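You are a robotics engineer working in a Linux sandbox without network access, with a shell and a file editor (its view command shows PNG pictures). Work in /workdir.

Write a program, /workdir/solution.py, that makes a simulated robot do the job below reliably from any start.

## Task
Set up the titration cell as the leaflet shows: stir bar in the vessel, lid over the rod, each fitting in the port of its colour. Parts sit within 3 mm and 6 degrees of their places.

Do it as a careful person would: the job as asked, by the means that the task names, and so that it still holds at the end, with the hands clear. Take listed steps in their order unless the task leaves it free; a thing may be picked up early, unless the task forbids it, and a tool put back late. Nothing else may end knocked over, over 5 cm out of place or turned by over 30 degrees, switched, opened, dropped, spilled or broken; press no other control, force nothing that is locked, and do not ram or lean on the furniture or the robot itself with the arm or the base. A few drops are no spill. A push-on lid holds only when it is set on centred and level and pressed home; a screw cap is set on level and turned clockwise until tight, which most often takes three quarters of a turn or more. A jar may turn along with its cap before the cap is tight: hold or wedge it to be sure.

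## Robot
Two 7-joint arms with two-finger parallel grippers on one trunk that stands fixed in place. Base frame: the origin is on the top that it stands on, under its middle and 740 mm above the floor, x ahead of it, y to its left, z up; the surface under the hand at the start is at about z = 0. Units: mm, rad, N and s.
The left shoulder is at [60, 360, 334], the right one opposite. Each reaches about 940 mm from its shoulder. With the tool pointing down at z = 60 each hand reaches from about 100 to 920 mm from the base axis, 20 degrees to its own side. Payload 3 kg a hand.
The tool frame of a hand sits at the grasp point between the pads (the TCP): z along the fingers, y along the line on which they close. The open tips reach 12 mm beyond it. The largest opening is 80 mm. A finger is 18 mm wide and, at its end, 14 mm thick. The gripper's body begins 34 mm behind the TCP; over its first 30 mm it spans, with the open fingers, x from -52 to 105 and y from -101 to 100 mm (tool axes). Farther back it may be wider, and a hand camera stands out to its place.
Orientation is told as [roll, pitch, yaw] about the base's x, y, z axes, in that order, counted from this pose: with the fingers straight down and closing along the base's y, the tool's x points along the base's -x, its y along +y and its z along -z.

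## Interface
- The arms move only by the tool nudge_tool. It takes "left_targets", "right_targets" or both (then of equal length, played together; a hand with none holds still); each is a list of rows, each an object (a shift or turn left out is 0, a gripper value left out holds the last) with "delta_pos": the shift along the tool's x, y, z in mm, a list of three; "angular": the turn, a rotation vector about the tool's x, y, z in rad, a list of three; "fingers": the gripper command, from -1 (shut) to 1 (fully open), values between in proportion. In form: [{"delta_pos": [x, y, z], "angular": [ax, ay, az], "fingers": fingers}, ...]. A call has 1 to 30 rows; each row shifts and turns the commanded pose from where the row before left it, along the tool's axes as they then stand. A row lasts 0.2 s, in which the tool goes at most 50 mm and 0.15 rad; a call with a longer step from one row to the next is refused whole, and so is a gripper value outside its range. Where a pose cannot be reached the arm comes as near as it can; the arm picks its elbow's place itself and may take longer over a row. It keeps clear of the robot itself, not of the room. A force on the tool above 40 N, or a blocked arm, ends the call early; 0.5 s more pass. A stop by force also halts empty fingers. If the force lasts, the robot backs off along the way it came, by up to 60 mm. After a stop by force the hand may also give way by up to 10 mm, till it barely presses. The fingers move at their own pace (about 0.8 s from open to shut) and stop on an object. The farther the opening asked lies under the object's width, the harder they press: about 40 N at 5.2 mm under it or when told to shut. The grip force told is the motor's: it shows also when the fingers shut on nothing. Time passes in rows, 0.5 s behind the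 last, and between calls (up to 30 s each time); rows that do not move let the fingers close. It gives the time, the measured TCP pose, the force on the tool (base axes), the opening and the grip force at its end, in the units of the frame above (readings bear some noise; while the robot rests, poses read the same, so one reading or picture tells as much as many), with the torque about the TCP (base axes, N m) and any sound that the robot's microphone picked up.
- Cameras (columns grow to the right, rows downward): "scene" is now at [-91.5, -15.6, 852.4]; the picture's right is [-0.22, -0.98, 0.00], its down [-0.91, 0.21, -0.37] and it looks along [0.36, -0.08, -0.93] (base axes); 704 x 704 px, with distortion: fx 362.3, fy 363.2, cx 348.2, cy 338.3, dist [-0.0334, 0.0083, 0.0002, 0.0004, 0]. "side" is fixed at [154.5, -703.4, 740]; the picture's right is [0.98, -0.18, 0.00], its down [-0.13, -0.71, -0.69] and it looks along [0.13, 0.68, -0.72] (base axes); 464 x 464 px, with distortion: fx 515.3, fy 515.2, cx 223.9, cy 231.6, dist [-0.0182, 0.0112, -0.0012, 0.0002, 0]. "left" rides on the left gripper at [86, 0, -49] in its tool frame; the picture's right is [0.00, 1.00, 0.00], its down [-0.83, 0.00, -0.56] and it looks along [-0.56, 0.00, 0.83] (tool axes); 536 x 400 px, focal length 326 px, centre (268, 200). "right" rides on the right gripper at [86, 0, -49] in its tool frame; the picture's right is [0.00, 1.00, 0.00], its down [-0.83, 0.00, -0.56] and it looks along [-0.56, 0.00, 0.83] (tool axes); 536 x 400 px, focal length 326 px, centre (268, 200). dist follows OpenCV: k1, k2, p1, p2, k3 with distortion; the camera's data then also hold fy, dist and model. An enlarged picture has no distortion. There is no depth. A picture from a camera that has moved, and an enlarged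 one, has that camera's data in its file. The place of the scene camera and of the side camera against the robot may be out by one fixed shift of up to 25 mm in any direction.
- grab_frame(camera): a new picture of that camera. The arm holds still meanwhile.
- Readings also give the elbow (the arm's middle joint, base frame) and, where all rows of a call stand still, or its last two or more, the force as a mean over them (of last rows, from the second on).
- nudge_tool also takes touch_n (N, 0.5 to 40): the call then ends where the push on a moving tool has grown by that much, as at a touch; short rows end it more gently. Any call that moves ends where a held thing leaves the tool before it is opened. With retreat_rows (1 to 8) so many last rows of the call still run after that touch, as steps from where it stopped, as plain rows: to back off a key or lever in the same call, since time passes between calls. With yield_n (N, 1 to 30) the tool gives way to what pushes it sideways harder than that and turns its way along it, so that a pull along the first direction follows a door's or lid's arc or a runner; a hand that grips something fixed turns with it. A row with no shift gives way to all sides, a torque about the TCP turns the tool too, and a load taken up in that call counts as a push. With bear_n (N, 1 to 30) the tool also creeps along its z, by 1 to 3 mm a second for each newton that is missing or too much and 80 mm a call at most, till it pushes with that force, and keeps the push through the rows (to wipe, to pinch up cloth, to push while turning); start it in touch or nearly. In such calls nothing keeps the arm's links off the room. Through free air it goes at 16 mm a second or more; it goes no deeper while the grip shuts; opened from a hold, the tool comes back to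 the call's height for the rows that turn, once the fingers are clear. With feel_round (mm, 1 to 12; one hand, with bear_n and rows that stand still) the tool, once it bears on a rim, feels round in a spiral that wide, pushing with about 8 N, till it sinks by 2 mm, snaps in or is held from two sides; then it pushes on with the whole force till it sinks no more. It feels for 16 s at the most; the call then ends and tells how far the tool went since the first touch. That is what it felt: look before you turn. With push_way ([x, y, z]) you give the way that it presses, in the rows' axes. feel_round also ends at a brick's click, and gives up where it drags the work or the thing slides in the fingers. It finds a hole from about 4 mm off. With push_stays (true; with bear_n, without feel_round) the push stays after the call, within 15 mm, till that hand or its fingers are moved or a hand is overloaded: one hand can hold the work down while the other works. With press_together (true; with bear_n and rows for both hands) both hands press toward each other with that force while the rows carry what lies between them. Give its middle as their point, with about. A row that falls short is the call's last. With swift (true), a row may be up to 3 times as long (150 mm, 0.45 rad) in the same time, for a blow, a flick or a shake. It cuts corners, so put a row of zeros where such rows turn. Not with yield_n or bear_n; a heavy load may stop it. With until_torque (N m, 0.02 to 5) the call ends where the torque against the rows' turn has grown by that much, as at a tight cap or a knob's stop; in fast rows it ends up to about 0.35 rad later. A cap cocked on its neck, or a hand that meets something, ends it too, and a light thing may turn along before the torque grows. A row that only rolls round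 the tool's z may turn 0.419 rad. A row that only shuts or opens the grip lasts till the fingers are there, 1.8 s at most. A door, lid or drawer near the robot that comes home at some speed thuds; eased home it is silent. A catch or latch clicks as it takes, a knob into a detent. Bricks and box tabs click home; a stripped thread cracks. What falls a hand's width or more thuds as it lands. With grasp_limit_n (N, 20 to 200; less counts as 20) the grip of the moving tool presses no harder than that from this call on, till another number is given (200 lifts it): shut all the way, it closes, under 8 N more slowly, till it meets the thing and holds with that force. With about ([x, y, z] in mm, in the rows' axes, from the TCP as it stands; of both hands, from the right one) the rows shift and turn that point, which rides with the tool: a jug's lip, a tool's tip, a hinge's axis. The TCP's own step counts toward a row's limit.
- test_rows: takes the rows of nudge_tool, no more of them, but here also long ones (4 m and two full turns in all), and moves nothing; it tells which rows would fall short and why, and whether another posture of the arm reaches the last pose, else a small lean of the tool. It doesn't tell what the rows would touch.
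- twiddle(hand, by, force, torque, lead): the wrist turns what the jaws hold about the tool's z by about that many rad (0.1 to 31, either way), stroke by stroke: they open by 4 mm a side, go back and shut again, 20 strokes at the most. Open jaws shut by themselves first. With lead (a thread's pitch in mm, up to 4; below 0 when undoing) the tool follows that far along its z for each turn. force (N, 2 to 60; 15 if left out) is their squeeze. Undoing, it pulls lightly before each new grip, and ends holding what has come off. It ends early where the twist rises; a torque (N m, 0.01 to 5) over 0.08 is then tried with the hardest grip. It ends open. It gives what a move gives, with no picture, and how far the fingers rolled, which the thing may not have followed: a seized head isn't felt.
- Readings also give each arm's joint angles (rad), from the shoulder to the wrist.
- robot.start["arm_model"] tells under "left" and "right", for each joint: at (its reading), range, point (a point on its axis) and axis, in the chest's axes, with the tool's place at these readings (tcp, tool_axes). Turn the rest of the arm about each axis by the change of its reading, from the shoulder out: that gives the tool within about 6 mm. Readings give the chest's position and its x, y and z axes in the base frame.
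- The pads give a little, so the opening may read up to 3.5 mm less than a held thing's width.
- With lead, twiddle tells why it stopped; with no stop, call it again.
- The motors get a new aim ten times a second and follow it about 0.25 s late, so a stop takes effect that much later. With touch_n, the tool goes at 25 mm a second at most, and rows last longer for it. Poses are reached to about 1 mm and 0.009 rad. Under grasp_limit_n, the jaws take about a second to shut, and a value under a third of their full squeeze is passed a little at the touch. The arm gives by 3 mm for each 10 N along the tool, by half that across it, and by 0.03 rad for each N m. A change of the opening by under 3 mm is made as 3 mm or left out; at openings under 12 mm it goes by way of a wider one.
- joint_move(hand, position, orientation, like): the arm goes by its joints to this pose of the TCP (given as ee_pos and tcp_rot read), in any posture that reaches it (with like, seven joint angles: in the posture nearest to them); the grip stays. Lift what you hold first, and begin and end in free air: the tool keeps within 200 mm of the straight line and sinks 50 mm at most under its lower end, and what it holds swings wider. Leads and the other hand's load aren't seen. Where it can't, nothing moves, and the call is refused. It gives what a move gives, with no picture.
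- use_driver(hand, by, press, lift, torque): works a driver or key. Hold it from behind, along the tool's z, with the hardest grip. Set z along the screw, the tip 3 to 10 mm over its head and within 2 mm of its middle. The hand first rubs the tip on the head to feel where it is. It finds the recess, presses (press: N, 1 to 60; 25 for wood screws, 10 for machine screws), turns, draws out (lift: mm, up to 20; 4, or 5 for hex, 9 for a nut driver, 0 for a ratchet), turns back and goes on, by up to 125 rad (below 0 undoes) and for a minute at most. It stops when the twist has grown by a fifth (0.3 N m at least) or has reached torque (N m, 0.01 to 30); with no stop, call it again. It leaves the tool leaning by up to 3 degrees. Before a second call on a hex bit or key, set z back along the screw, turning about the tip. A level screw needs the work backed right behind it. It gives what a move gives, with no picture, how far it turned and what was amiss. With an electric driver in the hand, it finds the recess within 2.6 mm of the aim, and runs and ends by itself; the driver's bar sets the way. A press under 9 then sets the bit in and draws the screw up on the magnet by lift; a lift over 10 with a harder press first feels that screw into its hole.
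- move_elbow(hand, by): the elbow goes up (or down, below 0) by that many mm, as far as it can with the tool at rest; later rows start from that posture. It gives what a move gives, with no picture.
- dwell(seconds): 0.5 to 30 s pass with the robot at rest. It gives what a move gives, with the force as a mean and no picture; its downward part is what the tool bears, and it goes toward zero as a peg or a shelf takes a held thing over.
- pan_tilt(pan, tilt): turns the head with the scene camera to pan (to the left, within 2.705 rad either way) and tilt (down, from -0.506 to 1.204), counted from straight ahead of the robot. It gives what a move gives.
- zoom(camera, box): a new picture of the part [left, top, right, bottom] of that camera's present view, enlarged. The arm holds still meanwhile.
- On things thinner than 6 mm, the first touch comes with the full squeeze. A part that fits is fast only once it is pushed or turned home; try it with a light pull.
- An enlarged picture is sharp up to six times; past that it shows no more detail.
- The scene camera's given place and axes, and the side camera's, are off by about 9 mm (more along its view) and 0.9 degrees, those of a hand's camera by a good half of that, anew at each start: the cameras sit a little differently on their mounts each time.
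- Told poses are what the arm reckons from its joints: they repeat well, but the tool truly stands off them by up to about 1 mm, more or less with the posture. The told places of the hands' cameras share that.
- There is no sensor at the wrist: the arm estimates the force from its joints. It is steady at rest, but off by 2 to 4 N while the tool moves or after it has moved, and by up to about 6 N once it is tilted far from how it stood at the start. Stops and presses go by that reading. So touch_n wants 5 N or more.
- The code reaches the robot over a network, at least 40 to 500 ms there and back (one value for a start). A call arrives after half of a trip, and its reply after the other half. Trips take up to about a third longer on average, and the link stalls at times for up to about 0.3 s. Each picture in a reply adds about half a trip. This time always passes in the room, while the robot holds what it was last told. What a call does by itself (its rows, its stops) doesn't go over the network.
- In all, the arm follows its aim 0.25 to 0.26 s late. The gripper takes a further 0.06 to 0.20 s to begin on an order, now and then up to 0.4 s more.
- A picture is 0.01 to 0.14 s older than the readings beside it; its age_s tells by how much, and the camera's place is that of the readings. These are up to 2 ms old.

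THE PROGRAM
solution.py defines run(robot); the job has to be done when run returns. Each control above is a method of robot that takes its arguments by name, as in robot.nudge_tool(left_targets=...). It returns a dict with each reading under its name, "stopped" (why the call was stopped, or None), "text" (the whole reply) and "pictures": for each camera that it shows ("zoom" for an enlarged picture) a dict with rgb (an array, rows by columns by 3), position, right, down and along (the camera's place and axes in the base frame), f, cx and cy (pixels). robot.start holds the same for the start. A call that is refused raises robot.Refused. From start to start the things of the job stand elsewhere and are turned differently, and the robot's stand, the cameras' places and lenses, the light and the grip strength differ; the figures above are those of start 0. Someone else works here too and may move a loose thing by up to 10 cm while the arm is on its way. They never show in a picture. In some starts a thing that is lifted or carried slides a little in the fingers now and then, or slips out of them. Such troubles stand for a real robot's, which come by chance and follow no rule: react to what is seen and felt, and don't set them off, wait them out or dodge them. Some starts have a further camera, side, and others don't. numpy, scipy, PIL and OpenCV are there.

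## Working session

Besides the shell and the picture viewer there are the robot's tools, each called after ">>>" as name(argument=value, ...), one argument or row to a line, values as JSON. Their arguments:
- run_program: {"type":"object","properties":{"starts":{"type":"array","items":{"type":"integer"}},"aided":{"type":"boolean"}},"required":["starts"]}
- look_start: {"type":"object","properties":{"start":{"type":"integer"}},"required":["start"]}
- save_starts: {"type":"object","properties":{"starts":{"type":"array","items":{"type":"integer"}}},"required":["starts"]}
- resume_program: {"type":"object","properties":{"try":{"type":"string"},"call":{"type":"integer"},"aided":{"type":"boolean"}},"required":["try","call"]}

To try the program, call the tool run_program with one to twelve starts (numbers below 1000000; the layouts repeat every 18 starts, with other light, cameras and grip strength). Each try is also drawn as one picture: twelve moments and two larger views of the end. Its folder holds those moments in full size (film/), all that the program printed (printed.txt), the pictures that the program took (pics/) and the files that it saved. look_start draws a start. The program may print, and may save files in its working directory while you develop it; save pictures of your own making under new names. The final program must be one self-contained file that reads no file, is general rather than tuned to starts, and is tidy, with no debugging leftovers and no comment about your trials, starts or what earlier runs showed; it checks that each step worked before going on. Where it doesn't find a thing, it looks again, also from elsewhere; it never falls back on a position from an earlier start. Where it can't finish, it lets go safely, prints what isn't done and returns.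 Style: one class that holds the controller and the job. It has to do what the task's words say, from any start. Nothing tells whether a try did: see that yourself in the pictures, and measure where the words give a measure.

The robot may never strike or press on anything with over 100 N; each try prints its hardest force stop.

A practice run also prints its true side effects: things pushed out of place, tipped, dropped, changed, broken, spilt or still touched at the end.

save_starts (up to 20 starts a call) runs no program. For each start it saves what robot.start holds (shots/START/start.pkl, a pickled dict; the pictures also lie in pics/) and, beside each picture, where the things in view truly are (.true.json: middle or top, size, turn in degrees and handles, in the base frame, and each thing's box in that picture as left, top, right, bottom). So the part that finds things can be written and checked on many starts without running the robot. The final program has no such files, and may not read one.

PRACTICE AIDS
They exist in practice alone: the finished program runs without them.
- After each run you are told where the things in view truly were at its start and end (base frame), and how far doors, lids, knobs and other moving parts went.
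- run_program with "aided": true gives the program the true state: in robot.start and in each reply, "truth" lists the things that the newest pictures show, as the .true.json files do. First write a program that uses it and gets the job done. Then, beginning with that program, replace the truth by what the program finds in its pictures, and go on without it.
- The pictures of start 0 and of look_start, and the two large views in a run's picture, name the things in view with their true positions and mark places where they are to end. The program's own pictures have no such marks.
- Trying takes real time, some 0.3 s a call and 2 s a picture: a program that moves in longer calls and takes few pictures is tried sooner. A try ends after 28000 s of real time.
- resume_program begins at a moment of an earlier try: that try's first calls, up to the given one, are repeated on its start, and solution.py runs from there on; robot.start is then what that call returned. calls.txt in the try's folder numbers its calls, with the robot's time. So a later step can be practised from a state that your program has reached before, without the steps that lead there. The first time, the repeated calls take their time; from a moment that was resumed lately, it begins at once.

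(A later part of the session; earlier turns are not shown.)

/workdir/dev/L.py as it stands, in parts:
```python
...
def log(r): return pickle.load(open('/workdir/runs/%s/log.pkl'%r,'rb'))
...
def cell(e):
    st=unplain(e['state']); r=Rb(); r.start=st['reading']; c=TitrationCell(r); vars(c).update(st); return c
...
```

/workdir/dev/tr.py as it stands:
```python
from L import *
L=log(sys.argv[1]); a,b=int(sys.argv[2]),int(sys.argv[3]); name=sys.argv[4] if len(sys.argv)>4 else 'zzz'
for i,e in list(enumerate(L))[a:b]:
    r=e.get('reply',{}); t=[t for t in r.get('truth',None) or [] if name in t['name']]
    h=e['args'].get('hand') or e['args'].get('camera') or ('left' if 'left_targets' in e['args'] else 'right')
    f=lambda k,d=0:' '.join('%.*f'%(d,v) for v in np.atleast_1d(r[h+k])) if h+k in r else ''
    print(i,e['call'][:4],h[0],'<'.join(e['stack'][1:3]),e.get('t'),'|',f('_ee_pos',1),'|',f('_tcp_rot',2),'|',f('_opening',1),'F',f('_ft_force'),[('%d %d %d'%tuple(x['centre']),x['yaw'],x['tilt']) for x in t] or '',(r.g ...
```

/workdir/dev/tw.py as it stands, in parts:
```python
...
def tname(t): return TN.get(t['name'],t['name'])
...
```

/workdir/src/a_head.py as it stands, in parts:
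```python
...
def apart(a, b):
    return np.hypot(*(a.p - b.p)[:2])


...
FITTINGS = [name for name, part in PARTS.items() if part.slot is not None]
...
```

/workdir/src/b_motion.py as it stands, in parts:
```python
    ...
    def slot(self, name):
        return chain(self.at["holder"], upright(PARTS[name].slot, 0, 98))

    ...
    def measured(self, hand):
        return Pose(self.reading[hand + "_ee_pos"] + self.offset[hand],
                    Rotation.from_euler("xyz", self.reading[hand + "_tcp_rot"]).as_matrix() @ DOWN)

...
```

View /workdir/v/a.png

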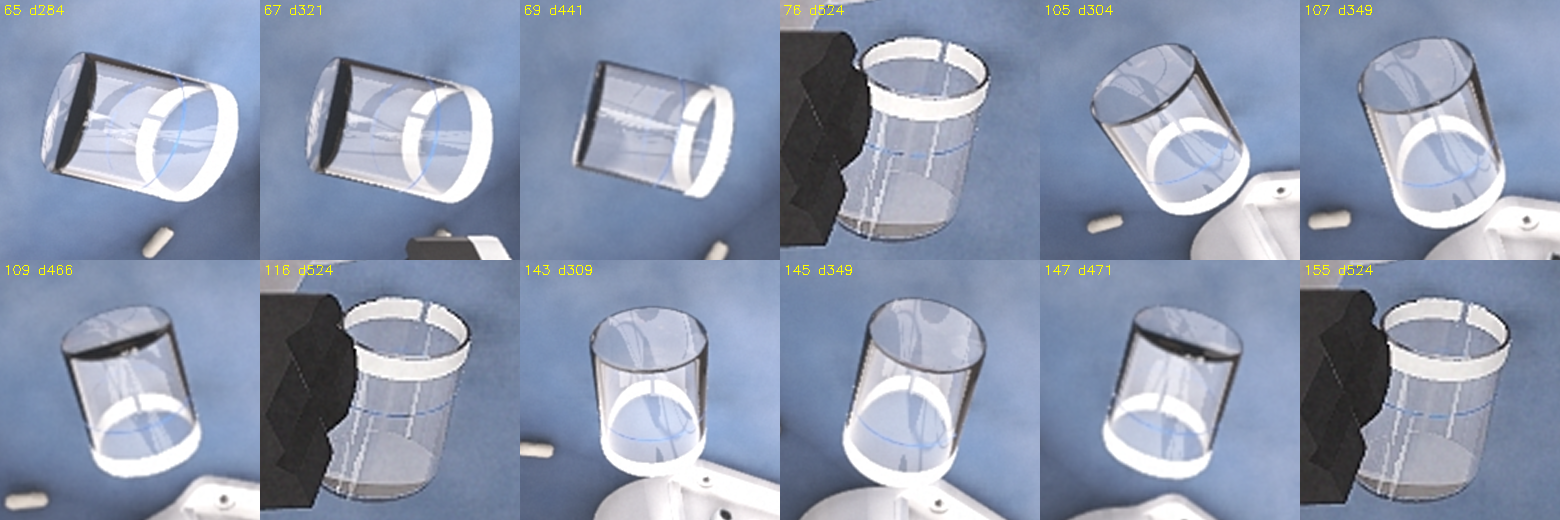

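```bash
cd /workdir/dev; python3 tr.py 025_start126 240 296 "probe" | grep -v "reach<" | cut -c1-170; python3 w1.py 025_start126 265 300; cat > z6.py <<'E'
from L import *
# state of the probe/others after being put back in the holder
for d in sorted(glob.glob('/workdir/runs/'+sys.argv[1])):
    if not os.path.exists(d+'/log.pkl'): continue
    r=os.path.basename(d); L=log(r); o=[]; cur=None
    for i,e in enumerate(L):
        if 'state' in e and e['stack'][1:3]==['put','set_aside']:
            T={tname(t):t for t in e['reply'].get('truth') or []}; c=cell(e)
            n=min(FITTINGS,key=lambda n:apart(c.slot(n),c.measured(e['args']['camera'])))
            if n in T: o.append('%d %s tilt %d z %d'%(i,n,T[n]['tilt'],T[n]['centre'][2]))
    if o: print(r,o)
E
python3 z6.py '0[12]*'
```

```text
240 nudg l put<install 413.1 | 227.8 -104.3 206.6 | 0.00 -0.00 -2.89 | 0.0 F -2 0 -1 [('255 -330 83', 111.0, 5)]   
241 nudg l withdraw<put 414.2 | 227.8 -103.7 225.5 | 0.00 -0.00 -2.89 | 0.0 F -0 1 -1 [('255 -330 83', 111.0, 5)]   
242 nudg l take<install 418.8 | 227.8 -103.9 225.4 | 0.00 -0.00 -2.89 | 25.9 F -0 1 -1 [('255 -330 83', 111.0, 5)]   
246 grab l close_in<take 424.7 |  |  |  F  [('255 -330 83', 111.0, 5)]   
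250 grab l look_at<search 430.9 |  |  |  F  [('255 -330 83', 111.0, 5)]   
251 nudg l take<install 433.9 | 296.1 -329.1 339.5 | 0.00 0.25 3.14 | 25.9 F -1 1 -1 [('255 -330 83', 111.0, 5)]   
255 grab l close_in<take 440.7 |  |  |  F  [('255 -330 83', 111.0, 5)]   
259 grab l look_at<search 446.8 |  |  |  F  [('255 -330 83', 111.0, 5)]   
260 nudg l take<install 450.7 | 219.5 -308.3 339.4 | 0.00 0.25 -0.53 | 25.9 F -1 -0 -1 [('255 -330 83', 111.0, 5)]   
264 grab l close_in<take 455.6 |  |  |  F  [('255 -330 83', 111.0, 5)]   
265 nudg l close_in<take 457.4 | 255.4 -328.8 187.6 | -0.00 0.00 -1.99 | 25.9 F 0 -0 -0 [('255 -330 83', 111.0, 5)]   
266 grab l close_in<take 457.4 |  |  |  F  [('255 -330 83', 111.0, 5)]   
267 nudg l close_in<take 458.7 | 255.1 -329.3 187.7 | -0.00 0.00 -1.99 | 25.9 F 0 -0 -1 [('255 -330 83', 111.0, 5)]   
268 nudg l take<install 461.8 | 255.2 -329.1 128.2 | -0.00 0.00 -1.99 | 25.9 F -0 -1 1 [('255 -330 83', 111.0, 5)]   
269 nudg l take<install 463.1 | 255.2 -329.1 128.3 | -0.00 0.00 -2.00 | 14.0 F -1 -1 1 [('255 -330 83', 111.0, 5)]   
270 nudg l withdraw<take 465.5 | 255.3 -329.0 248.1 | -0.00 0.00 -2.00 | 14.0 F -0 1 -0 [('256 -330 203', 111.0, 5)]   
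271 grab l take<install 465.5 |  |  |  F  [('256 -330 203', 111.0, 5)]   
275 grab l close_in<put 474.0 |  |  |  F  [('256 -332 206', -39.0, 0)]   
276 nudg l close_in<put 475.7 | 254.4 -328.8 221.9 | 0.00 0.09 1.67 | 14.0 F -1 1 -1 [('255 -333 177', -39.0, 0)]   
277 grab l close_in<put 475.7 |  |  |  F  [('256 -332 177', -39.0, 0)]   
278 nudg l close_in<put 477.1 | 253.8 -329.1 221.3 | 0.00 0.09 1.67 | 14.0 F -0 1 -0 [('255 -333 177', -39.0, 0)]   
279 nudg l lower<lower 482.2 | 253.5 -328.9 146.4 | 0.00 0.09 1.67 | 14.0 F -2 -1 1 [('254 -333 102', -39.0, 0)] stopped in row 22 (left hand): the force on the tool chan
280 nudg l lower<lower 483.6 | 253.9 -328.0 146.4 | 0.00 0.09 1.67 | 14.0 F -1 -0 -0 [('255 -332 102', -39.0, 0)] stopped in row 3 (left hand): the force on the tool chan
281 nudg l withdraw<give_up 485.6 | 254.5 -328.0 250.5 | 0.00 0.09 1.67 | 14.0 F -2 -1 -1 [('255 -331 206', -39.0, 0)]   
285 grab l close_in<put 493.6 |  |  |  F  [('252 -119 229', 164.0, 0)]   
286 nudg l close_in<put 495.4 | 253.1 -120.9 244.4 | 0.00 0.09 -1.06 | 14.0 F -1 -1 -0 [('252 -118 200', 164.0, 0)]   
287 grab l close_in<put 495.4 |  |  |  F  [('252 -118 200', 164.0, 0)]   
288 nudg l close_in<put 497.0 | 253.1 -120.8 244.6 | 0.00 0.09 -1.06 | 14.0 F -1 -1 -1 [('252 -118 200', 164.0, 0)]   
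289 nudg l lower<lower 503.0 | 253.9 -122.5 151.7 | 0.00 0.09 -1.06 | 14.0 F -1 0 0 [('253 -120 107', 164.0, 0)] stopped in row 26 (left hand): the force on the tool chan
290 nudg l put<install 504.0 | 253.3 -121.5 151.8 | 0.00 0.09 -1.06 | 14.0 F 0 -0 -0 [('252 -119 107', 164.0, 0)]   
291 nudg l put<install 505.1 | 253.2 -121.5 151.7 | 0.00 0.09 -1.06 | 23.0 F -0 0 -0 [('252 -119 107', 164.0, 0)]   
292 nudg l put<install 507.0 | 253.0 -121.2 211.6 | 0.00 0.09 -1.06 | 23.0 F -0 -0 -0 [('252 -119 107', 164.0, 0)]   
293 grab l put<install 507.0 |  |  |  F  [('252 -119 107', 164.0, 0)]   
294 nudg l put<install 508.9 | 253.0 -121.3 211.4 | 0.00 0.09 -1.06 | 0.0 F -0 -0 0 [('252 -119 107', 164.0, 0)]   
295 nudg l withdraw<put 510.6 | 253.4 -121.4 273.9 | 0.00 0.09 -1.06 | 0.0 F -1 -0 0 [('252 -119 107', 164.0, 0)]   
271 install temperature probe t 465.5 centre err (tool) [-0.7  1.2  0.6] true tilt 5 believed 0 tool tilt 0 open 14.0
275 put temperature probe t 474.0 centre err (tool) [ 3.3 -0.8 -2.3] true tilt 0 believed 0 tool tilt 5 open 14.0
277 put temperature probe t 475.7 centre err (tool) [ 3.  -1.2 -1.8] true tilt 0 believed 0 tool tilt 5 open 14.0
279 lower<lower [253.5, -328.9, 146.4] [-1.6, -0.7, 1.3] stopped in row 22 (left hand): the force on the tool changed by as much as was asked; the commanded pose now l
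280 lower<lower [253.9, -328.0, 146.4] [-1.3, -0.5, -0.2] stopped in row 3 (left hand): the force on the tool changed by as much as was asked; the commanded pose now li
285 put temperature probe t 493.6 centre err (tool) [ 2.5  0.5 -2.4] true tilt 0 believed 0 tool tilt 5 open 14.0
287 put temperature probe t 495.4 centre err (tool) [ 2.8  0.4 -2.3] true tilt 0 believed 0 tool tilt 5 open 14.0
289 lower<lower [253.9, -122.5, 151.7] [-0.6, 0.2, 0.5] stopped in row 26 (left hand): the force on the tool changed by as much as was asked; the commanded pose now l
293 install temperature probe t 507.0 centre err (tool) [-3.3  0.  57.6] true tilt 0 believed 0 tool tilt 5 open 23.0Traceback (most recent call last):
  File "/workdir/dev/z6.py", line 7, in <module>
    if 'state' in e and e['stack'][1:3]==['put','set_aside']:
       ^^^^^^^^^^^^
ValueError: The truth value of an array with more than one element is ambiguous. Use a.any() or a.all()
```

```bash
cd /workdir; ls; ls src dev; wc -l src/*; cat dev/build.py
```

```text
dev
pics
runs
shots
solution.py
src
src_bak1
src_bak2
start0
v
dev:
L.py
S.py
a.txt
aided.py
b.txt
base.py
bound.pkl
build.py
core.py
dims.json
dims_a.json
dims_b.json
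drop.py
e1.py
e2.py
e3.py
e4.py
e5.py
e6.py
e7.py
e_job_old.py
g1.pkl
g1.py
g2.py
geo.py
k1.py
k2.py
k3.py
kin.py
log.py
m1.py
mod.py
mont.py
mounts.pkl
mounts_old.pkl
o1.py
ov.py
p1.py
p2.py
p3.py
p4.py
p5.py
p6.py
pall.sh
poke.py
r1.py
r2.py
r3.py
s1.py
s1_0.pkl
s1_1.pkl
s1r.py
s2.py
s3.py
s3_0.pkl
s3_1.pkl
s3r.py
s4.py
s5.py
s6.py
s6_0.pkl
s6_1.pkl
s6r.py
seek.py
st.py
st2.py
t1.py
ta.txt
tb.txt
tr.py
tune.py
tw.py
u1.py
u2.py
u3.py
u4.py
u4a.txt
u4b.txt
u5.py
u6.py
u7.py
u8.py
u9.py
v1.py
v2.py
v3.py
w1.py
w2.py
w3.py
w4.py
w5.py
w6.py
watch.py
x1.py
x1_0.pkl
x1_1.pkl
x1r.py
x2.py
x3.py
y1.py
y2.py
y3.py
y4.py
y5.py
y6.py
y7.py
z1.py
z2.py
z3.py
z4.py
z5.py
z6.py

src:
a_head.py
b_motion.py
c_plan.py
d_see.py
e_job.py
  254 src/a_head.py
  329 src/b_motion.py
  124 src/c_plan.py
  318 src/d_see.py
  430 src/e_job.py
 1455 total
import sys
mode=sys.argv[1]
R=lambda *f:''.join(open('/workdir/'+x).read() for x in f)
core=('src/a_head.py','src/b_motion.py','src/c_plan.py')
if mode=='aided': s=R(*core,'src/e_job.py','dev/tw.py','dev/aided.py','dev/log.py')
if mode=='dev': s=R(*core,'src/d_see.py','src/e_job.py','dev/tw.py','dev/watch.py','dev/log.py')
if mode=='x': s=R(*core,'src/d_see.py','src/e_job.py','dev/tw.py','dev/watch.py',sys.argv[2],'dev/log.py')
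if mode=='final': s=R(*core,'src/d_see.py','src/e_job.py')+'\n\ndef run(robot):\n    TitrationCell(robot).run()\n'
open('/workdir/solution.py','w').write(s); compile(s,'s','exec'); print(len(s.splitlines()),'lines')
```

```bash
cd /workdir; cat src/a_head.py src/b_motion.py
```

```text
"""Sets up the titration cell in the order of its leaflet. Lengths are in mm, angles in rad."""
import contextlib
import itertools
from collections import namedtuple

import cv2
import numpy as np
from scipy.ndimage import gaussian_filter1d
from scipy.spatial.transform import Rotation

UP = np.array([0.0, 0.0, 1.0])
DOWN = np.diag([-1.0, 1.0, -1.0])
HANDS = ("left", "right")
THINGS = ("stand", "holder", "vessel", "stir bar", "lid")
MIRROR = {"left": -1, "right": 1}
LOW = np.array([-2.862, -1.728, -2.862, 0.105, -2.862, -0.576, -3.648])
HIGH = np.array([2.862, 1.728, 2.862, 3.037, 2.862, 3.124, 2.077])
PARKED = np.array([0.0, -0.3, 0.0, 1.2, 0.0, 2.45, 0.0])
LENS = np.array([86.0, 0.0, -49.0])
SIGHT = np.array([-0.562, 0.0, 0.827])
CRUISE = 200
TOUCH = 10
SHIFT = 3
TURN = np.radians(6)
POKER = "temperature probe"
GYRATION = 13.5
TILTS = (0.0, 0.25, -0.25, 0.5, -0.5, 0.75, -0.75)

# Balls (x, y, z, radius) that cover each link, in the frames that links() returns.
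LINK_BALLS = [np.array(balls, float) for balls in (
    [(0, -72, 0, 63), (0, 72, 0, 63)],
    [(0, 0, 100, 65), (0, 0, 170, 65), (25, 0, 245, 65), (82, -55, 316, 60), (82, 55, 316, 60)],
    [(-60, 0, 70, 65), (-82, 0, 130, 62), (-82, 0, 195, 60)],
    [(0, side * y, z, r) for side in (-1, 1) for y, z, r in ((50, -130, 40), (72, -65, 36), (72, 0, 46))],
    [(0, 0, 0, 55), (-88, 0, -28, 53), (-88, 0, 15, 53), (-88, 0, 55, 54)],
)]
PALM_BALLS = np.array(
    [(x, y, -44, 10) for x in (-16, 0, 16) for y in np.linspace(-91, 91, 13)]
    + [(0, y, z, 29) for y in np.linspace(-76, 76, 6) for z in (-66, -86)]
    + [(-41, 0, -56, 11), (-30, 0, -72, 24), (45, 0, -80, 18), (72, 0, -74, 18), (-10, -62, -128, 32)]
    + [(x, y, z, 12) for x in (80, 94) for y in (-24, 0, 24) for z in (-52, -70)])

Pose = namedtuple("Pose", "p R")
# An upright box with rounded corners whose x faces lean inward by `taper` for each mm of height.
Solid = namedtuple("Solid", "pose half radius top taper", defaults=[0.0])
# A vertical way between a working pose and the posture `above` it.
Approach = namedtuple("Approach", "cost hand pose q above")
# How to take a part, and the free spot to bring it to if it cannot go straight to its seat.
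Plan = namedtuple("Plan", "cost way grasp spot", defaults=[None])
# A held part and its pose in the tool frame. It is not `firm` once it has swung or has nearly slid out.
Load = namedtuple("Load", "name pose firm", defaults=[True])
# Where a part belongs on the stand, the heights at which the finger tips may take it, its width there, how much wider
# they open, how far it reaches into its seat, balls that cover it, its top and a fitting's slot in the holder.
Part = namedtuple("Part", "seat tips width slack depth balls top slot", defaults=[None])
# A convex piece of a thing between two rings of points. `bore` is the share of its width that is hollow.
Slice = namedtuple("Slice", "colour rings bore")
View = namedtuple("View", "hand rgb lens f centre tool opening")
Match = namedtuple("Match", "support pose")
Push = namedtuple("Push", "gain start end way length effect")


def rz(a):
    c, s, o = np.cos(a), np.sin(a), np.zeros(np.shape(a))
    return np.stack([c, -s, o, s, c, o, o, o, o + 1], -1).reshape(np.shape(a) + (3, 3))


def ry(a):
    c, s, o = np.cos(a), np.sin(a), np.zeros(np.shape(a))
    return np.stack([c, o, s, o, o + 1, o, -s, o, c], -1).reshape(np.shape(a) + (3, 3))


def turn(vector):
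    return Rotation.from_rotvec(vector).as_matrix()


def turn_of(R):
    return Rotation.from_matrix(R).as_rotvec()


def upright(x, y, z=0.0, yaw=0.0):
    return Pose(np.array([x, y, z], float), rz(yaw))


def yaw_of(pose):
    return np.arctan2(pose.R[1, 0], pose.R[0, 0])


def chain(a, b):
    return Pose(a.p + a.R @ b.p, a.R @ b.R)


def inverse(a):
    return Pose(-a.R.T @ a.p, a.R.T)


def nudged(pose, change):
    return chain(pose, Pose(change[:3], turn(change[3:])))


def raised(pose, height):
    return Pose(pose.p + height * UP, pose.R)


def apart(a, b):
    return np.hypot(*(a.p - b.p)[:2])


def resting(name):
    return upright(0, 0, 5 * (name == "stir bar"))


def fitting(slot, port, tips, width, depth, top, rest=121):
    seat = upright(25 * np.cos(np.radians(port)), 25 * np.sin(np.radians(port)), rest)
    return Part(seat, tips, width, 12, depth, [(0, 0, z, 8) for z in np.arange(8 - depth, top - 7, 12)], top, slot)


PARTS = {
    "vessel": Part(upright(0, 0, 24), (58,), 71, 9, 15,
                   [(*(rz(a) @ [22, 0, z]), 15) for a in np.arange(0, 6.2, 0.785) for z in (15, 45)], 85),
    "stir bar": Part(upright(0, 0, 33), (-2.7,), 9, 20, 16, [(-9, 0, 0, 6), (9, 0, 0, 6)], 5),
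    "lid": Part(upright(0, 0, 102), (21,), 12, 14, 32,
                [(*(rz(a) @ [31, 0, 10]), 10) for a in np.arange(0, 6.2, 0.52)] + [(0, 58, 12, 13)], 37),
    "sleeve": fitting(-100, 90, (1.5,), 21, 12, 12),
    "stopper": fitting(-60, 306, (13, 22), 14.5, 19, 38),
    "temperature probe": fitting(20, 18, (18, 23), 14, 79, 50),
    "dosing tip": fitting(-20, 162, (13, 22), 14, 79, 46),
    "drying tube": fitting(100, 234, (33, 36), 15, 18, 56),
    "electrode": fitting(60, 90, (13, 23), 15, 85, 48, rest=133),
}
FITTINGS = [name for name, part in PARTS.items() if part.slot is not None]
TRUNK = [Solid(upright(-200, 0), (237, 6), 8, 900, 0.25), Solid(upright(-15, 0), (0, 0), 60, 56)] + [
    solid for y in (-360, 360)
    for solid in (Solid(upright(27, y), (45, 11), 83, 149), Solid(upright(60, y), (0, 0), 62, 334))]
SHAPES = {
    "stand": [Solid(upright(0, 12.5), (60, 67.5), 0, 37), Solid(upright(0, 57), (0, 0), 5, 139)],
    "holder": [Solid(upright(0, 0, 0, np.pi / 2), (40, 125), 0, 98, 0.24)],
    "vessel": [Solid(upright(0, 0), (0, 0), 36, 85)],
    "lid": [Solid(upright(0, 0), (0, 0), 41, 19), Solid(upright(0, 50), (0, 0), 21, 19)],
    **{name: [Solid(upright(0, 0), (0, 0), PARTS[name].width / 2 + 0.5, PARTS[name].top)] for name in FITTINGS},
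}

# A colour's tone: blue against red, green against both and brightness, in logarithms, counted from the table's.
TONE = np.array([[-1, -0.575, 0.167], [0, 1.15, 0.167], [1, -0.575, 0.167]])
COLOURS = {"table": (0, 0, 0), "white": (-0.35, 0.02, 0.22), "grey": (-0.25, -0.02, 0.02), "dark": (-0.3, 0, -0.35),
           "red": (-1.15, -0.42, -0.1), "green": (-0.17, 0.55, -0.07), "blue": (0.5, -0.02, -0.05),
           "yellow": (-1.3, 0.4, 0.05), "purple": (-0.2, -0.48, -0.07), "unknown": (0, 0, 0)}
TONES = np.array(list(COLOURS.values()))
UNKNOWN = len(COLOURS) - 1
PORTS = {"purple": "sleeve", "red": "stopper", "yellow": "temperature probe", "blue": "dosing tip",
         "green": "drying tube"}
ROUND = rz((np.arange(40) + 0.5) * np.pi / 20)[:, :, 0]


def drum(colour, low, high, radius, at=(0, 0), half=(0, 0), bore=0.0, step=5):
    """Slices of an upright cylinder, or with `half` of a box with rounded corners."""
    rings = [[*at, z] + np.sign(ROUND) * [*half, 0] + radius * ROUND
             for z in np.linspace(low, high, int((high - low) / step) + 2)]
    return [Slice(list(COLOURS).index(colour), np.array(pair), bore) for pair in zip(rings, rings[1:])]


def patch(colour, z, radius, **shape):
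    return drum(colour, z, z + 0.1, radius, **shape)


def reshaped(slices, change):
    return [piece._replace(rings=change(piece.rings)) for piece in slices]


def tent(rings):
    return np.dstack([rings[..., 0] * (1 - rings[..., 2] / 265), rings[..., 1:]])


def port_rings(width):
    return [piece for colour, name in PORTS.items() for piece in patch(
        colour, 19.1, width + 3.05 * (name == "sleeve"), at=PARTS[name].seat.p[:2])]


PLUG = drum("white", -18.7, -13, 4.3) + drum("white", -13, -3, 5.5)
GLASS = drum("unknown", 0, 70, 36.5)
# How things look.
MODELS = {
    "leaflet": reshaped(drum("white", 0, 264, 0, half=(96.5, 210), step=30), tent),
    "stand": (drum("white", 4.5, 21.7, 5, (0, 12.5), (55, 62.5), step=30)
              + drum("grey", 24.6, 37.5, 42.05, bore=0.875, step=30) + drum("unknown", 24, 139, 5.5, (0, 57.5))),
    "holder": (drum("grey", 0, 7.7, 0, half=(124.5, 39.8), step=30) + drum("grey", 83, 98, 0, half=(125, 17.3), step=30)
               + [piece for x in (-120, 120) for piece in drum("grey", 7, 83, 0, (x, 0), (5, 17.3), step=90)]
               + [piece for name in FITTINGS for piece in patch(
                   "dark", 98, 9.8 if name == "sleeve" else 7.2, at=(PARTS[name].slot, 0))]),
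    "vessel": (drum("white", 72.5, 85, 35.9, bore=1.0, step=30) + patch("dark", 85, 36, bore=0.93)
               + patch("unknown", 85.1, 31.5)),
    "stir bar": drum("white", -2, 2, 4.2, half=(11, 0.9), step=30),
    "lid": (reshaped(drum("white", 1.5, 19.1, 41, step=30),
                     lambda rings: rings + (ROUND[:, 1:2] > 0.48) * ([0, 58, 0] - 28 * ROUND))
            + port_rings(10.05) + drum("white", 19.1, 37, 6)
            + [piece._replace(colour=UNKNOWN) for piece in port_rings(6.7)]),
    "sleeve": (drum("white", -11.4, -3, 8.4) + drum("white", 0, 10.2, 11) + patch("dark", 10.2, 6.4)
               + drum("white", 10.4, 11.8, 11, bore=0.72)),
    "stopper": PLUG + drum("red", 0, 3.5, 7.5) + drum("red", 3.5, 21.6, 4.2) + drum("red", 21.6, 36.5, 7),
    "temperature probe": (PLUG + drum("unknown", -79, -19, 1.5) + drum("yellow", 0, 40.3, 7.3)
                          + drum("unknown", 40.3, 50, 4.5)),
    "dosing tip": PLUG + drum("white", -79, -19, 2) + drum("blue", 0, 35, 6.8) + drum("unknown", 35, 45.5, 2.5),
    "drying tube": PLUG + drum("green", 0, 8.3, 7.8) + drum("white", 8.3, 46.2, 7.8) + drum("green", 46.2, 54.5, 8),
    "electrode": drum("white", -81, -3, 6) + drum("purple", 0, 37, 7.8) + drum("unknown", 37, 48.5, 5.3),
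}
# Loops of points whose colours give a thing away from almost any side.
PROBES = {
    "leaflet": (reshaped(patch("white", 15, 0, at=(-96, 0), half=(0, 195)), tent)
                + patch("table", 0, 0, at=(-112, 0), half=(0, 195))
                + [piece for y in (-1, 1) for colour, off in (("white", 198), ("table", 225))
                   for piece in reshaped(patch(colour, 40, 0, at=(-96, y * off), half=(20, 0)), tent)]),
    "stand": (patch("white", 24, 0, at=(0, 12.5), half=(54, 61)) + patch("white", 24, 27) + patch("grey", 32, 39.5)
              + patch("table", 14, 0, at=(0, 12.5), half=(70, 78))),
    "holder": (patch("grey", 98, 0, half=(121, 13)) + patch("grey", 8, 0, half=(119, 34))
               + patch("table", 4, 0, half=(133, 48))),
    "vessel": patch("white", 79, 36) + patch("table", 79, 43) + patch("table", 79, 29),
    "stir bar": patch("white", 0, 1.5, half=(10, 0)) + patch("table", 0, 11, half=(10, 0)),
    "lid": port_rings(8.4) + patch("white", 19, 38) + patch("white", 19, 0, at=(0, 46), half=(13, 0)),
    "sleeve": patch("white", 9, 8.5) + patch("dark", 10, 2),
    "stopper": patch("red", 30, 3) + patch("red", 10, 2),
    "temperature probe": patch("yellow", 30, 4) + patch("yellow", 10, 4),
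    "dosing tip": patch("blue", 26, 4) + patch("blue", 8, 4),
    "drying tube": patch("green", 51, 4) + patch("green", 4, 4),
    "electrode": patch("purple", 28, 4) + patch("purple", 8, 4),
}
# The share of its outline that a thing must show to be believed at a new place.
PROOF = {"leaflet": 0.33, "stand": 0.7, "holder": 0.75, "vessel": 0.5, "stir bar": 0.95, "lid": 0.88}


class Setback(Exception):
    """A step did not work and may be tried again."""


class TitrationCell:
    """Finds the parts with the cameras, plans the arms' moves and assembles the cell."""

    def __init__(self, robot):
        self.robot = robot
        self.reading = robot.start
        self.random = np.random.default_rng(0)
        self.offset = {hand: np.zeros(3) for hand in HANDS}
        self.aim = {hand: self.measured(hand) for hand in HANDS}
        self.trail = {hand: [] for hand in HANDS}
        self.load = dict.fromkeys(HANDS)
        self.mount = {hand: np.zeros(6) for hand in HANDS}
        self.walls = np.array([660.0, 520.0])
        self.leaflets = [upright(600, y) for y in (-420, 0, 420)]
        self.at = {}
        self.overviews = []
        self.loose = set()
        self.vouched = set()
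        self.done = []
        self.doubts = {}
        self.refused = []
        self.bar = None

    # ---------------------------------------------------------------- kinematics

    def shoulder(self, hand):
        return np.array([60.0, -360.0 * MIRROR[hand], 334.0]) + self.offset[hand]

    def links(self, hand, q):
        """Poses of shoulder, upper arm, elbow, forearm, wrist and tool for each row of joint angles."""
        s = MIRROR[hand]
        q = np.atleast_2d(q) * [s, 1, s, 1, s, 1, s]
        R1 = rz(q[:, 0])
        R3 = R1 @ ry(q[:, 1]) @ rz(q[:, 2])
        R4 = R3 @ ry(q[:, 3])
        R5 = R4 @ rz(q[:, 4])
        R6 = R5 @ ry(q[:, 5])
        shoulder = np.tile(self.shoulder(hand), (len(q), 1))
        elbow = shoulder + R3 @ [82.5, 0, 316]
        wrist = elbow + R4 @ [-82.5, 0, 384]
        return [Pose(shoulder, R1), Pose(shoulder, R3), Pose(elbow, R4), Pose(wrist, R5), Pose(wrist, R6),
                Pose(wrist + R6 @ [-88, 0, 207], R6 @ rz(q[:, 6]))]

    def tool_at(self, hand, q):
        tool = self.links(hand, q)[-1]
        return Pose(tool.p[0], tool.R[0])

    def postures(self, hand, pose):
        """Joint angles that reach the pose without winding the arm round its back, sampled over the last joint."""
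        s = MIRROR[hand]
        q7 = np.arange(LOW[6], HIGH[6], 0.03)
        R6 = pose.R @ rz(-s * q7)
        reach = pose.p - R6 @ [-88, 0, 207] - self.shoulder(hand)
        upper, fore = np.hypot(82.5, 316), np.hypot(82.5, 384)
        found = []
        with np.errstate(invalid="ignore", divide="ignore"):
            q4 = np.arccos(((reach ** 2).sum(1) - upper ** 2 - fore ** 2) / (2 * upper * fore))
            q4 += np.arctan2(82.5, 316) + np.arctan2(82.5, 384)
            v4 = ry(-q4) @ [82.5, 0, 316] + [-82.5, 0, 384]
            v6 = np.einsum("nji,nj->ni", R6, reach)
            roll = np.arcsin(-v6[:, 1] / v4[:, 0])
            for q5 in (roll, np.sign(roll) * np.pi - roll):
                q6 = np.arctan2(v4[:, 0] * np.cos(q5), v4[:, 2]) - np.arctan2(v6[:, 0], v6[:, 2])
                q6 = (q6 + 1.5) % (2 * np.pi) - 1.5
                R3 = R6 @ ry(-q6) @ rz(-q5) @ ry(-q4)
                for g in (1, -1):
                    q1 = np.arctan2(g * R3[:, 1, 2], g * R3[:, 0, 2])
                    q2 = g * np.arccos(np.clip(R3[:, 2, 2], -1, 1))
                    q3 = np.arctan2(g * R3[:, 2, 1], -g * R3[:, 2, 0])
                    found.append(np.stack([s * q1, q2, s * q3, q4, s * q5, q6, q7], 1))
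        q = np.concatenate(found)
        return q[((q > LOW + 0.05) & (q < HIGH - 0.05)).all(1) & (np.abs(q[:, 0] + q[:, 2]) < 3.2)]

    def follow(self, hand, q, pose):
        """The posture with the least joint motion from q to a nearby pose, or None."""
        s = MIRROR[hand]
        for _ in range(5):
            l1, l3, l4, l5, l6, tool = (Pose(link.p[0], link.R[0]) for link in self.links(hand, q))
            error = np.r_[(pose.p - tool.p) / 300, turn_of(pose.R @ tool.R.T)]
            if np.abs(error).max() < 1e-3:
                return q if ((q > LOW + 0.03) & (q < HIGH - 0.03)).all() else None
            axes = np.array([s * UP, l1.R[:, 1], s * l3.R[:, 2], l4.R[:, 1], s * l5.R[:, 2], l6.R[:, 1],
                             s * tool.R[:, 2]])
            levers = tool.p - np.array([l1.p, l1.p, l1.p, l4.p, l5.p, l5.p, tool.p])
            J = np.c_[np.cross(axes, levers) / 300, axes].T
            q = q + J.T @ np.linalg.solve(J @ J.T + 1e-4 * np.eye(6), error)
        return None

    # ---------------------------------------------------------------- clearances

    @staticmethod
    def placed(frame, balls):
        centres = frame.p[:, None] + balls[:, :3] @ frame.R.transpose(0, 2, 1)
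        return np.concatenate([centres, np.broadcast_to(balls[:, 3:], centres.shape[:2] + (1,))], -1)

    @staticmethod
    def gap_to_solids(balls, solids):
        gap = np.full(len(balls), 1000.0)
        for solid in solids:
            local = (balls[..., :3] - solid.pose.p) @ solid.pose.R
            u = np.abs(local[..., 0]) - solid.half[0] + solid.taper * np.minimum(local[..., 2], solid.top)
            u, v = u / np.hypot(1, solid.taper), np.abs(local[..., 1]) - solid.half[1]
            side = np.hypot(np.maximum(u, 0), np.maximum(v, 0)) + np.minimum(np.maximum(u, v), 0) - solid.radius
            top = local[..., 2] - solid.top
            away = np.hypot(np.maximum(side, 0), np.maximum(top, 0)) + np.minimum(np.maximum(side, top), 0)
            gap = np.minimum(gap, (away - balls[..., 3]).min(1))
        return gap

    @staticmethod
    def gap_to_balls(a, b):
        square = ((a[..., :3] ** 2).sum(-1)[..., None] + (b[..., :3] ** 2).sum(-1)[:, None]
                  - 2 * a[..., :3] @ b[..., :3].transpose(0, 2, 1))
        return (np.sqrt(np.maximum(square, 0)) - a[..., 3:] - b[:, None, :, 3]).min((1, 2))

    def gap_to_walls(self, balls):
        return ((self.walls - balls[..., :2]).min(-1) - balls[..., 3]).min(1)

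    def tip_balls(self, opening, load=None):
        """The fingers at this opening and what they hold, in the tool frame."""
        fingers = np.array([(x, side * (opening / 2 + y), z, r) for side in (-1, 1) for x in (-3, 3)
                            for y, z, r in ((7, 5, 7), (8, -5, 8), (14, -15, 8), (19, -26, 9))])
        if load is None:
            return fingers
        balls = np.array(PARTS[load.name].balls, float)
        return np.r_[fingers, np.c_[load.pose.p + balls[:, :3] @ load.pose.R.T, balls[:, 3]]]

    def arm_balls(self, hand, q):
        frames = self.links(hand, q)
        return [self.placed(frame, balls) for frame, balls in zip(frames, LINK_BALLS + [PALM_BALLS])], frames[-1]

    def slot(self, name):
        return chain(self.at["holder"], upright(PARTS[name].slot, 0, 98))

    def seat(self, name):
        return chain(self.at["stand"], PARTS[name].seat)

    def whereabouts(self, name):
        """Where a thing was last seen or put, or None."""
        if any(load and load.name == name for load in self.load.values()):
            return None
        if name in self.done:
            return self.seat(name)
        if name in FITTINGS and name not in self.loose:
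            return self.slot(name) if "holder" in self.at else None
        return self.at.get(name)

    def solids(self, skip=()):
        solids = [Solid(pose, (97, 210), 8, 270, 0.364) for pose in self.leaflets]
        if "lid" in self.done:
            solids.append(Solid(self.seat("lid"), (0, 0), 6, PARTS["lid"].top))
        for name, shapes in SHAPES.items():
            pose = self.whereabouts(name)
            if pose is None or name in skip:
                continue
            if pose.R[2, 2] < 0.9:
                solids.append(Solid(upright(*pose.p[:2]), (0, 0), 60, 2 * pose.p[2] + 5))
            else:
                solids += [solid._replace(pose=chain(pose, solid.pose)) for solid in shapes]
        return solids

    def hand_gaps(self, tool, tips, skip=()):
        """Clearance of the hand from the room and from the robot's fixed parts. The fingers may near `skip`."""
        palm, ends = self.placed(tool, PALM_BALLS), self.placed(tool, tips)
        both = np.concatenate([palm, ends], 1)
        room = np.min([self.gap_to_solids(palm, self.solids()), self.gap_to_solids(ends, self.solids(skip)),
                       self.gap_to_walls(both), (palm[..., 2] - palm[..., 3]).min(1)], 0)
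        return room, self.gap_to_solids(both, TRUNK), both

    def gaps(self, hand, q, tips, skip=(), other_q=PARKED):
        """For each posture: clearance from the room, clearance from the robot, height of the hand's lowest point."""
        parts, tool = self.arm_balls(hand, q)
        room, own, whole_hand = self.hand_gaps(tool, tips, skip)
        arm, outer = np.concatenate(parts[1:5], 1), np.concatenate(parts[3:5] + [whole_hand], 1)
        other = HANDS[hand == "left"]
        other_parts, other_tool = self.arm_balls(other, other_q)
        other_hand = self.placed(other_tool, np.array([(20, y, -55, 115) for y in (-40, 40)]))
        other_arm = np.concatenate(other_parts[:5] + [other_hand], 1)
        room = np.min([room, self.gap_to_solids(arm, self.solids()) - 10, self.gap_to_walls(arm) - 10,
                       (arm[..., 2] - arm[..., 3]).min(1) - 40], 0)
        own = np.min([own, self.gap_to_solids(np.concatenate(parts[3:5], 1), TRUNK),
                      self.gap_to_solids(arm, TRUNK[:1]),
                      self.gap_to_balls(outer, np.concatenate([parts[0], parts[1][:, :2]], 1)),
                      self.gap_to_balls(np.concatenate([arm, whole_hand], 1), other_arm) - 8,
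                      self.gap_to_balls(parts[3], other_arm) - 24], 0)
        return room, own, (whole_hand[..., 2] - whole_hand[..., 3]).min(1)

    # ---------------------------------------------------------------- planning

    @staticmethod
    def crowding(room, own):
        """Cost of small clearances, infinite where they are too small."""
        cost = (2 * np.clip(1 - room / 30, 0, None) ** 2 + np.clip(7 - room, 0, None)
                + 4 * np.clip((26 - own) / 20, 0, None) ** 2)
        return np.where((room < 2) | (own < -8), np.inf, cost)

    def approach(self, hand, pose, tips, skip=(), lift=0):
        """The best way to bring the tool down to the pose from at least `lift` above it, or None."""
        if any(h == hand and np.linalg.norm(pose.p - no.p) < 15 and np.linalg.norm(pose.R - no.R) < 0.45
               for h, no in self.refused):
            return None
        if np.isinf(self.crowding(*self.hand_gaps(Pose(pose.p[None], pose.R[None]), tips, skip)[:2])):
            return None
        q = self.postures(hand, pose)
        margin = np.minimum(q - LOW, HIGH - q)
        cost = (q ** 2) @ [0.05, 0, 0.4, 0, 0.25, 0, 0] + (np.clip(0.35 - margin, 0, None) ** 2).sum(1) * 12
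        cost += 3 * np.clip(1.1 - q[:, 3], 0, None)
        order = np.argsort(cost)
        order = order[::len(order) // 40 + 1]
        if not len(order):
            return None
        room, own, lowest = self.gaps(hand, q[order], tips, skip)
        cost = cost[order] + self.crowding(room, own)
        heights = np.arange(20, max(lift, CRUISE - lowest[0]) + 20, 20)
        for i in np.argsort(cost)[:3]:
            if np.isinf(cost[i]):
                break
            way = [q[order[i]]]
            for height in heights:
                step = self.follow(hand, way[-1], raised(pose, height))
                if step is None or np.abs(step - way[-1]).max() > 0.35:
                    break
                way.append(step)
            crowded = self.crowding(*self.gaps(hand, np.array(way), tips, skip)[:2])
            free = np.argmax(np.r_[crowded > crowded[0] + 2, True]) - 1
            if 20 * free >= lift:
                return Approach(cost[i] + crowded[free] + 0.3 * (len(heights) - free), hand, pose, way[0], way[free])
        return None

    def route(self, hand, goal, clearance):
        """Postures between which the arm can move in straight joint motions to the goal, or None."""
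        tips = self.tip_balls(self.reading[hand + "_opening"], self.load[hand])
        start, other_q = self.joints(hand), self.joints(HANDS[hand == "left"])
        ends = np.array([start, goal])
        usual = np.array([clearance, clearance, CRUISE - 12, 0.65])[:, None]

        def margins(q):
            return np.array([*self.gaps(hand, q, tips, other_q=other_q), -self.links(hand, q)[-1].R[:, 2, 2]])

        lacking = np.maximum(usual - margins(ends) + np.array([3, 3, 8, 0.05])[:, None], 0)

        def free_part(a, b):
            """The free beginning of the straight motion from a to b, and whether that is all of it."""
            q = np.linspace(a, b, int(np.linalg.norm(b - a) / 0.05) + 2)
            near = np.clip(1.3 - 1.5 * np.abs(q[:, None] - ends).max(-1), 0, 1)
            good = (margins(q) > usual - (near * lacking[:, None]).max(-1)).all(0)
            return q[:np.argmin(np.r_[good, False])], good.all()

        def grow(tree, target):
            branch = min(tree, key=lambda nodes: np.linalg.norm(nodes[-1] - target))
            q, whole = free_part(branch[-1], target)
            if whole or len(q) > 4:
                tree.append(branch + [target if whole else q[-3]])
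            return whole

        def shortened(path):
            kept = path[:1]
            while len(path) > 1:
                path = path[next(i for i in range(len(path) - 1, 0, -1)
                                 if i == 1 or free_part(path[0], path[i])[1]):]
                kept.append(path[0])
            return kept

        if free_part(start, goal)[1]:
            return [start, goal]
        found, trees = [], [[[start]], [[goal]]]
        for node in self.trail[hand][:-6:-1]:
            grow(trees[0], node)
        for i in range(600):
            target = start + self.random.uniform(-0.1, 1.1) * (goal - start)
            target[1:6] += self.random.uniform(0, 0.5) * (PARKED - target)[1:6]
            target += self.random.normal(size=7) * self.random.uniform(0, 0.3 + i / 500)
            grow(trees[i % 2], np.clip(target, LOW + 0.1, HIGH - 0.1))
            if grow(trees[1 - i % 2], trees[i % 2][-1][-1]):
                found.append(shortened(trees[0][-1] + trees[1][-1][-2::-1]))
                trees = [[[start]], [[goal]]]
            if found and (len(found) == 5 or i > 150):
                return min(found, key=lambda path: (np.linalg.norm(np.diff(path, axis=0), axis=1) + 0.4).sum())
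        return None

    # ---------------------------------------------------------------- moving

    def joints(self, hand):
        return np.array(self.reading[hand + "_joint angles"], float)

    def measured(self, hand):
        return Pose(self.reading[hand + "_ee_pos"] + self.offset[hand],
                    Rotation.from_euler("xyz", self.reading[hand + "_tcp_rot"]).as_matrix() @ DOWN)

    def travel(self, hand, goal):
        """Moves the arm through free air to a posture."""
        if np.abs(goal - self.joints(hand)).max() < 0.02:
            return
        nodes = self.route(hand, goal, 24) or self.route(hand, goal, 10)
        if not nodes:
            raise Setback(f"the {hand} arm finds no free way")
        while len(nodes) > 1:
            path = self.links(hand, np.linspace(nodes[0], nodes[1], 11))[-1].p
            bow = np.linalg.norm(path - np.linspace(path[0], path[-1], 11), axis=1).max()
            if bow > 120 or path[:, 2].min() < path[[0, -1], 2].min() - 30:
                nodes.insert(1, (nodes[0] + nodes[1]) / 2)
                continue
            self.trail[hand].append(nodes[0])
            leg = np.linspace(nodes.pop(0), nodes[0], 7)
            pose = self.tool_at(hand, nodes[0])
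            try:
                self.reading = self.robot.joint_move(
                    hand=hand, position=(pose.p - self.offset[hand]).tolist(), like=nodes[0].tolist(),
                    orientation=Rotation.from_matrix(pose.R @ DOWN).as_euler("xyz").tolist())
                arrived = not self.reading["stopped"]
                self.aim[hand] = pose if arrived else self.measured(hand)
            except self.robot.Refused:
                arrived = all(self.slide(hand, self.tool_at(hand, q)) for q in leg[1:])
            self.check_grip(hand)
            if not arrived:
                raise Setback(f"the {hand} arm was stopped on its way")

    def rows(self, hand, pose, step):
        start = self.aim[hand]
        shift, spin = pose.p - start.p, turn_of(start.R.T @ pose.R)
        n = int(np.clip(np.ceil(max(np.linalg.norm(shift) / step, np.linalg.norm(spin) / 0.1)), 1, 30))
        return [{"delta_pos": (shift / n @ start.R @ turn(spin * i / n)).tolist(), "angular": (spin / n).tolist()}
                for i in range(n)]

    def slide(self, hand, pose, step=25, **guard):
        """Moves the tool in a straight line. Tells whether it got there without being stopped."""
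        start = self.aim[hand]
        self.reading = self.robot.nudge_tool(**{hand + "_targets": self.rows(hand, pose, step)}, **guard)
        now, stopped = self.measured(hand), self.reading["stopped"]
        arrived = not stopped and "out of reach" not in self.reading["text"] and np.linalg.norm(now.p - pose.p) < 5
        if stopped and "row's line" in stopped:
            way = pose.p - start.p
            part = np.clip((now.p - start.p) @ way / (way @ way + 1e-9), 0, 1)
            self.aim[hand] = Pose(start.p + part * way, start.R @ turn(part * turn_of(start.R.T @ pose.R)))
        else:
            self.aim[hand] = pose if arrived else now
        return arrived

    def set_fingers(self, hand, opening):
        self.reading = self.robot.nudge_tool(**{hand + "_targets": [{"fingers": min(opening / 40 - 1, 1.0)}]})
        if self.reading["stopped"]:
            self.aim[hand] = self.measured(hand)
        return self.reading[hand + "_opening"]

    def check_grip(self, hand):
        if self.load[hand] and self.reading[hand + "_opening"] < 3:
            name, self.load[hand] = self.load[hand].name, None
            raise Setback(f"the {name} slipped out of the fingers")

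    def reach(self, hand, q):
        self.travel(HANDS[hand == "left"], PARKED)
        self.travel(hand, q)
```

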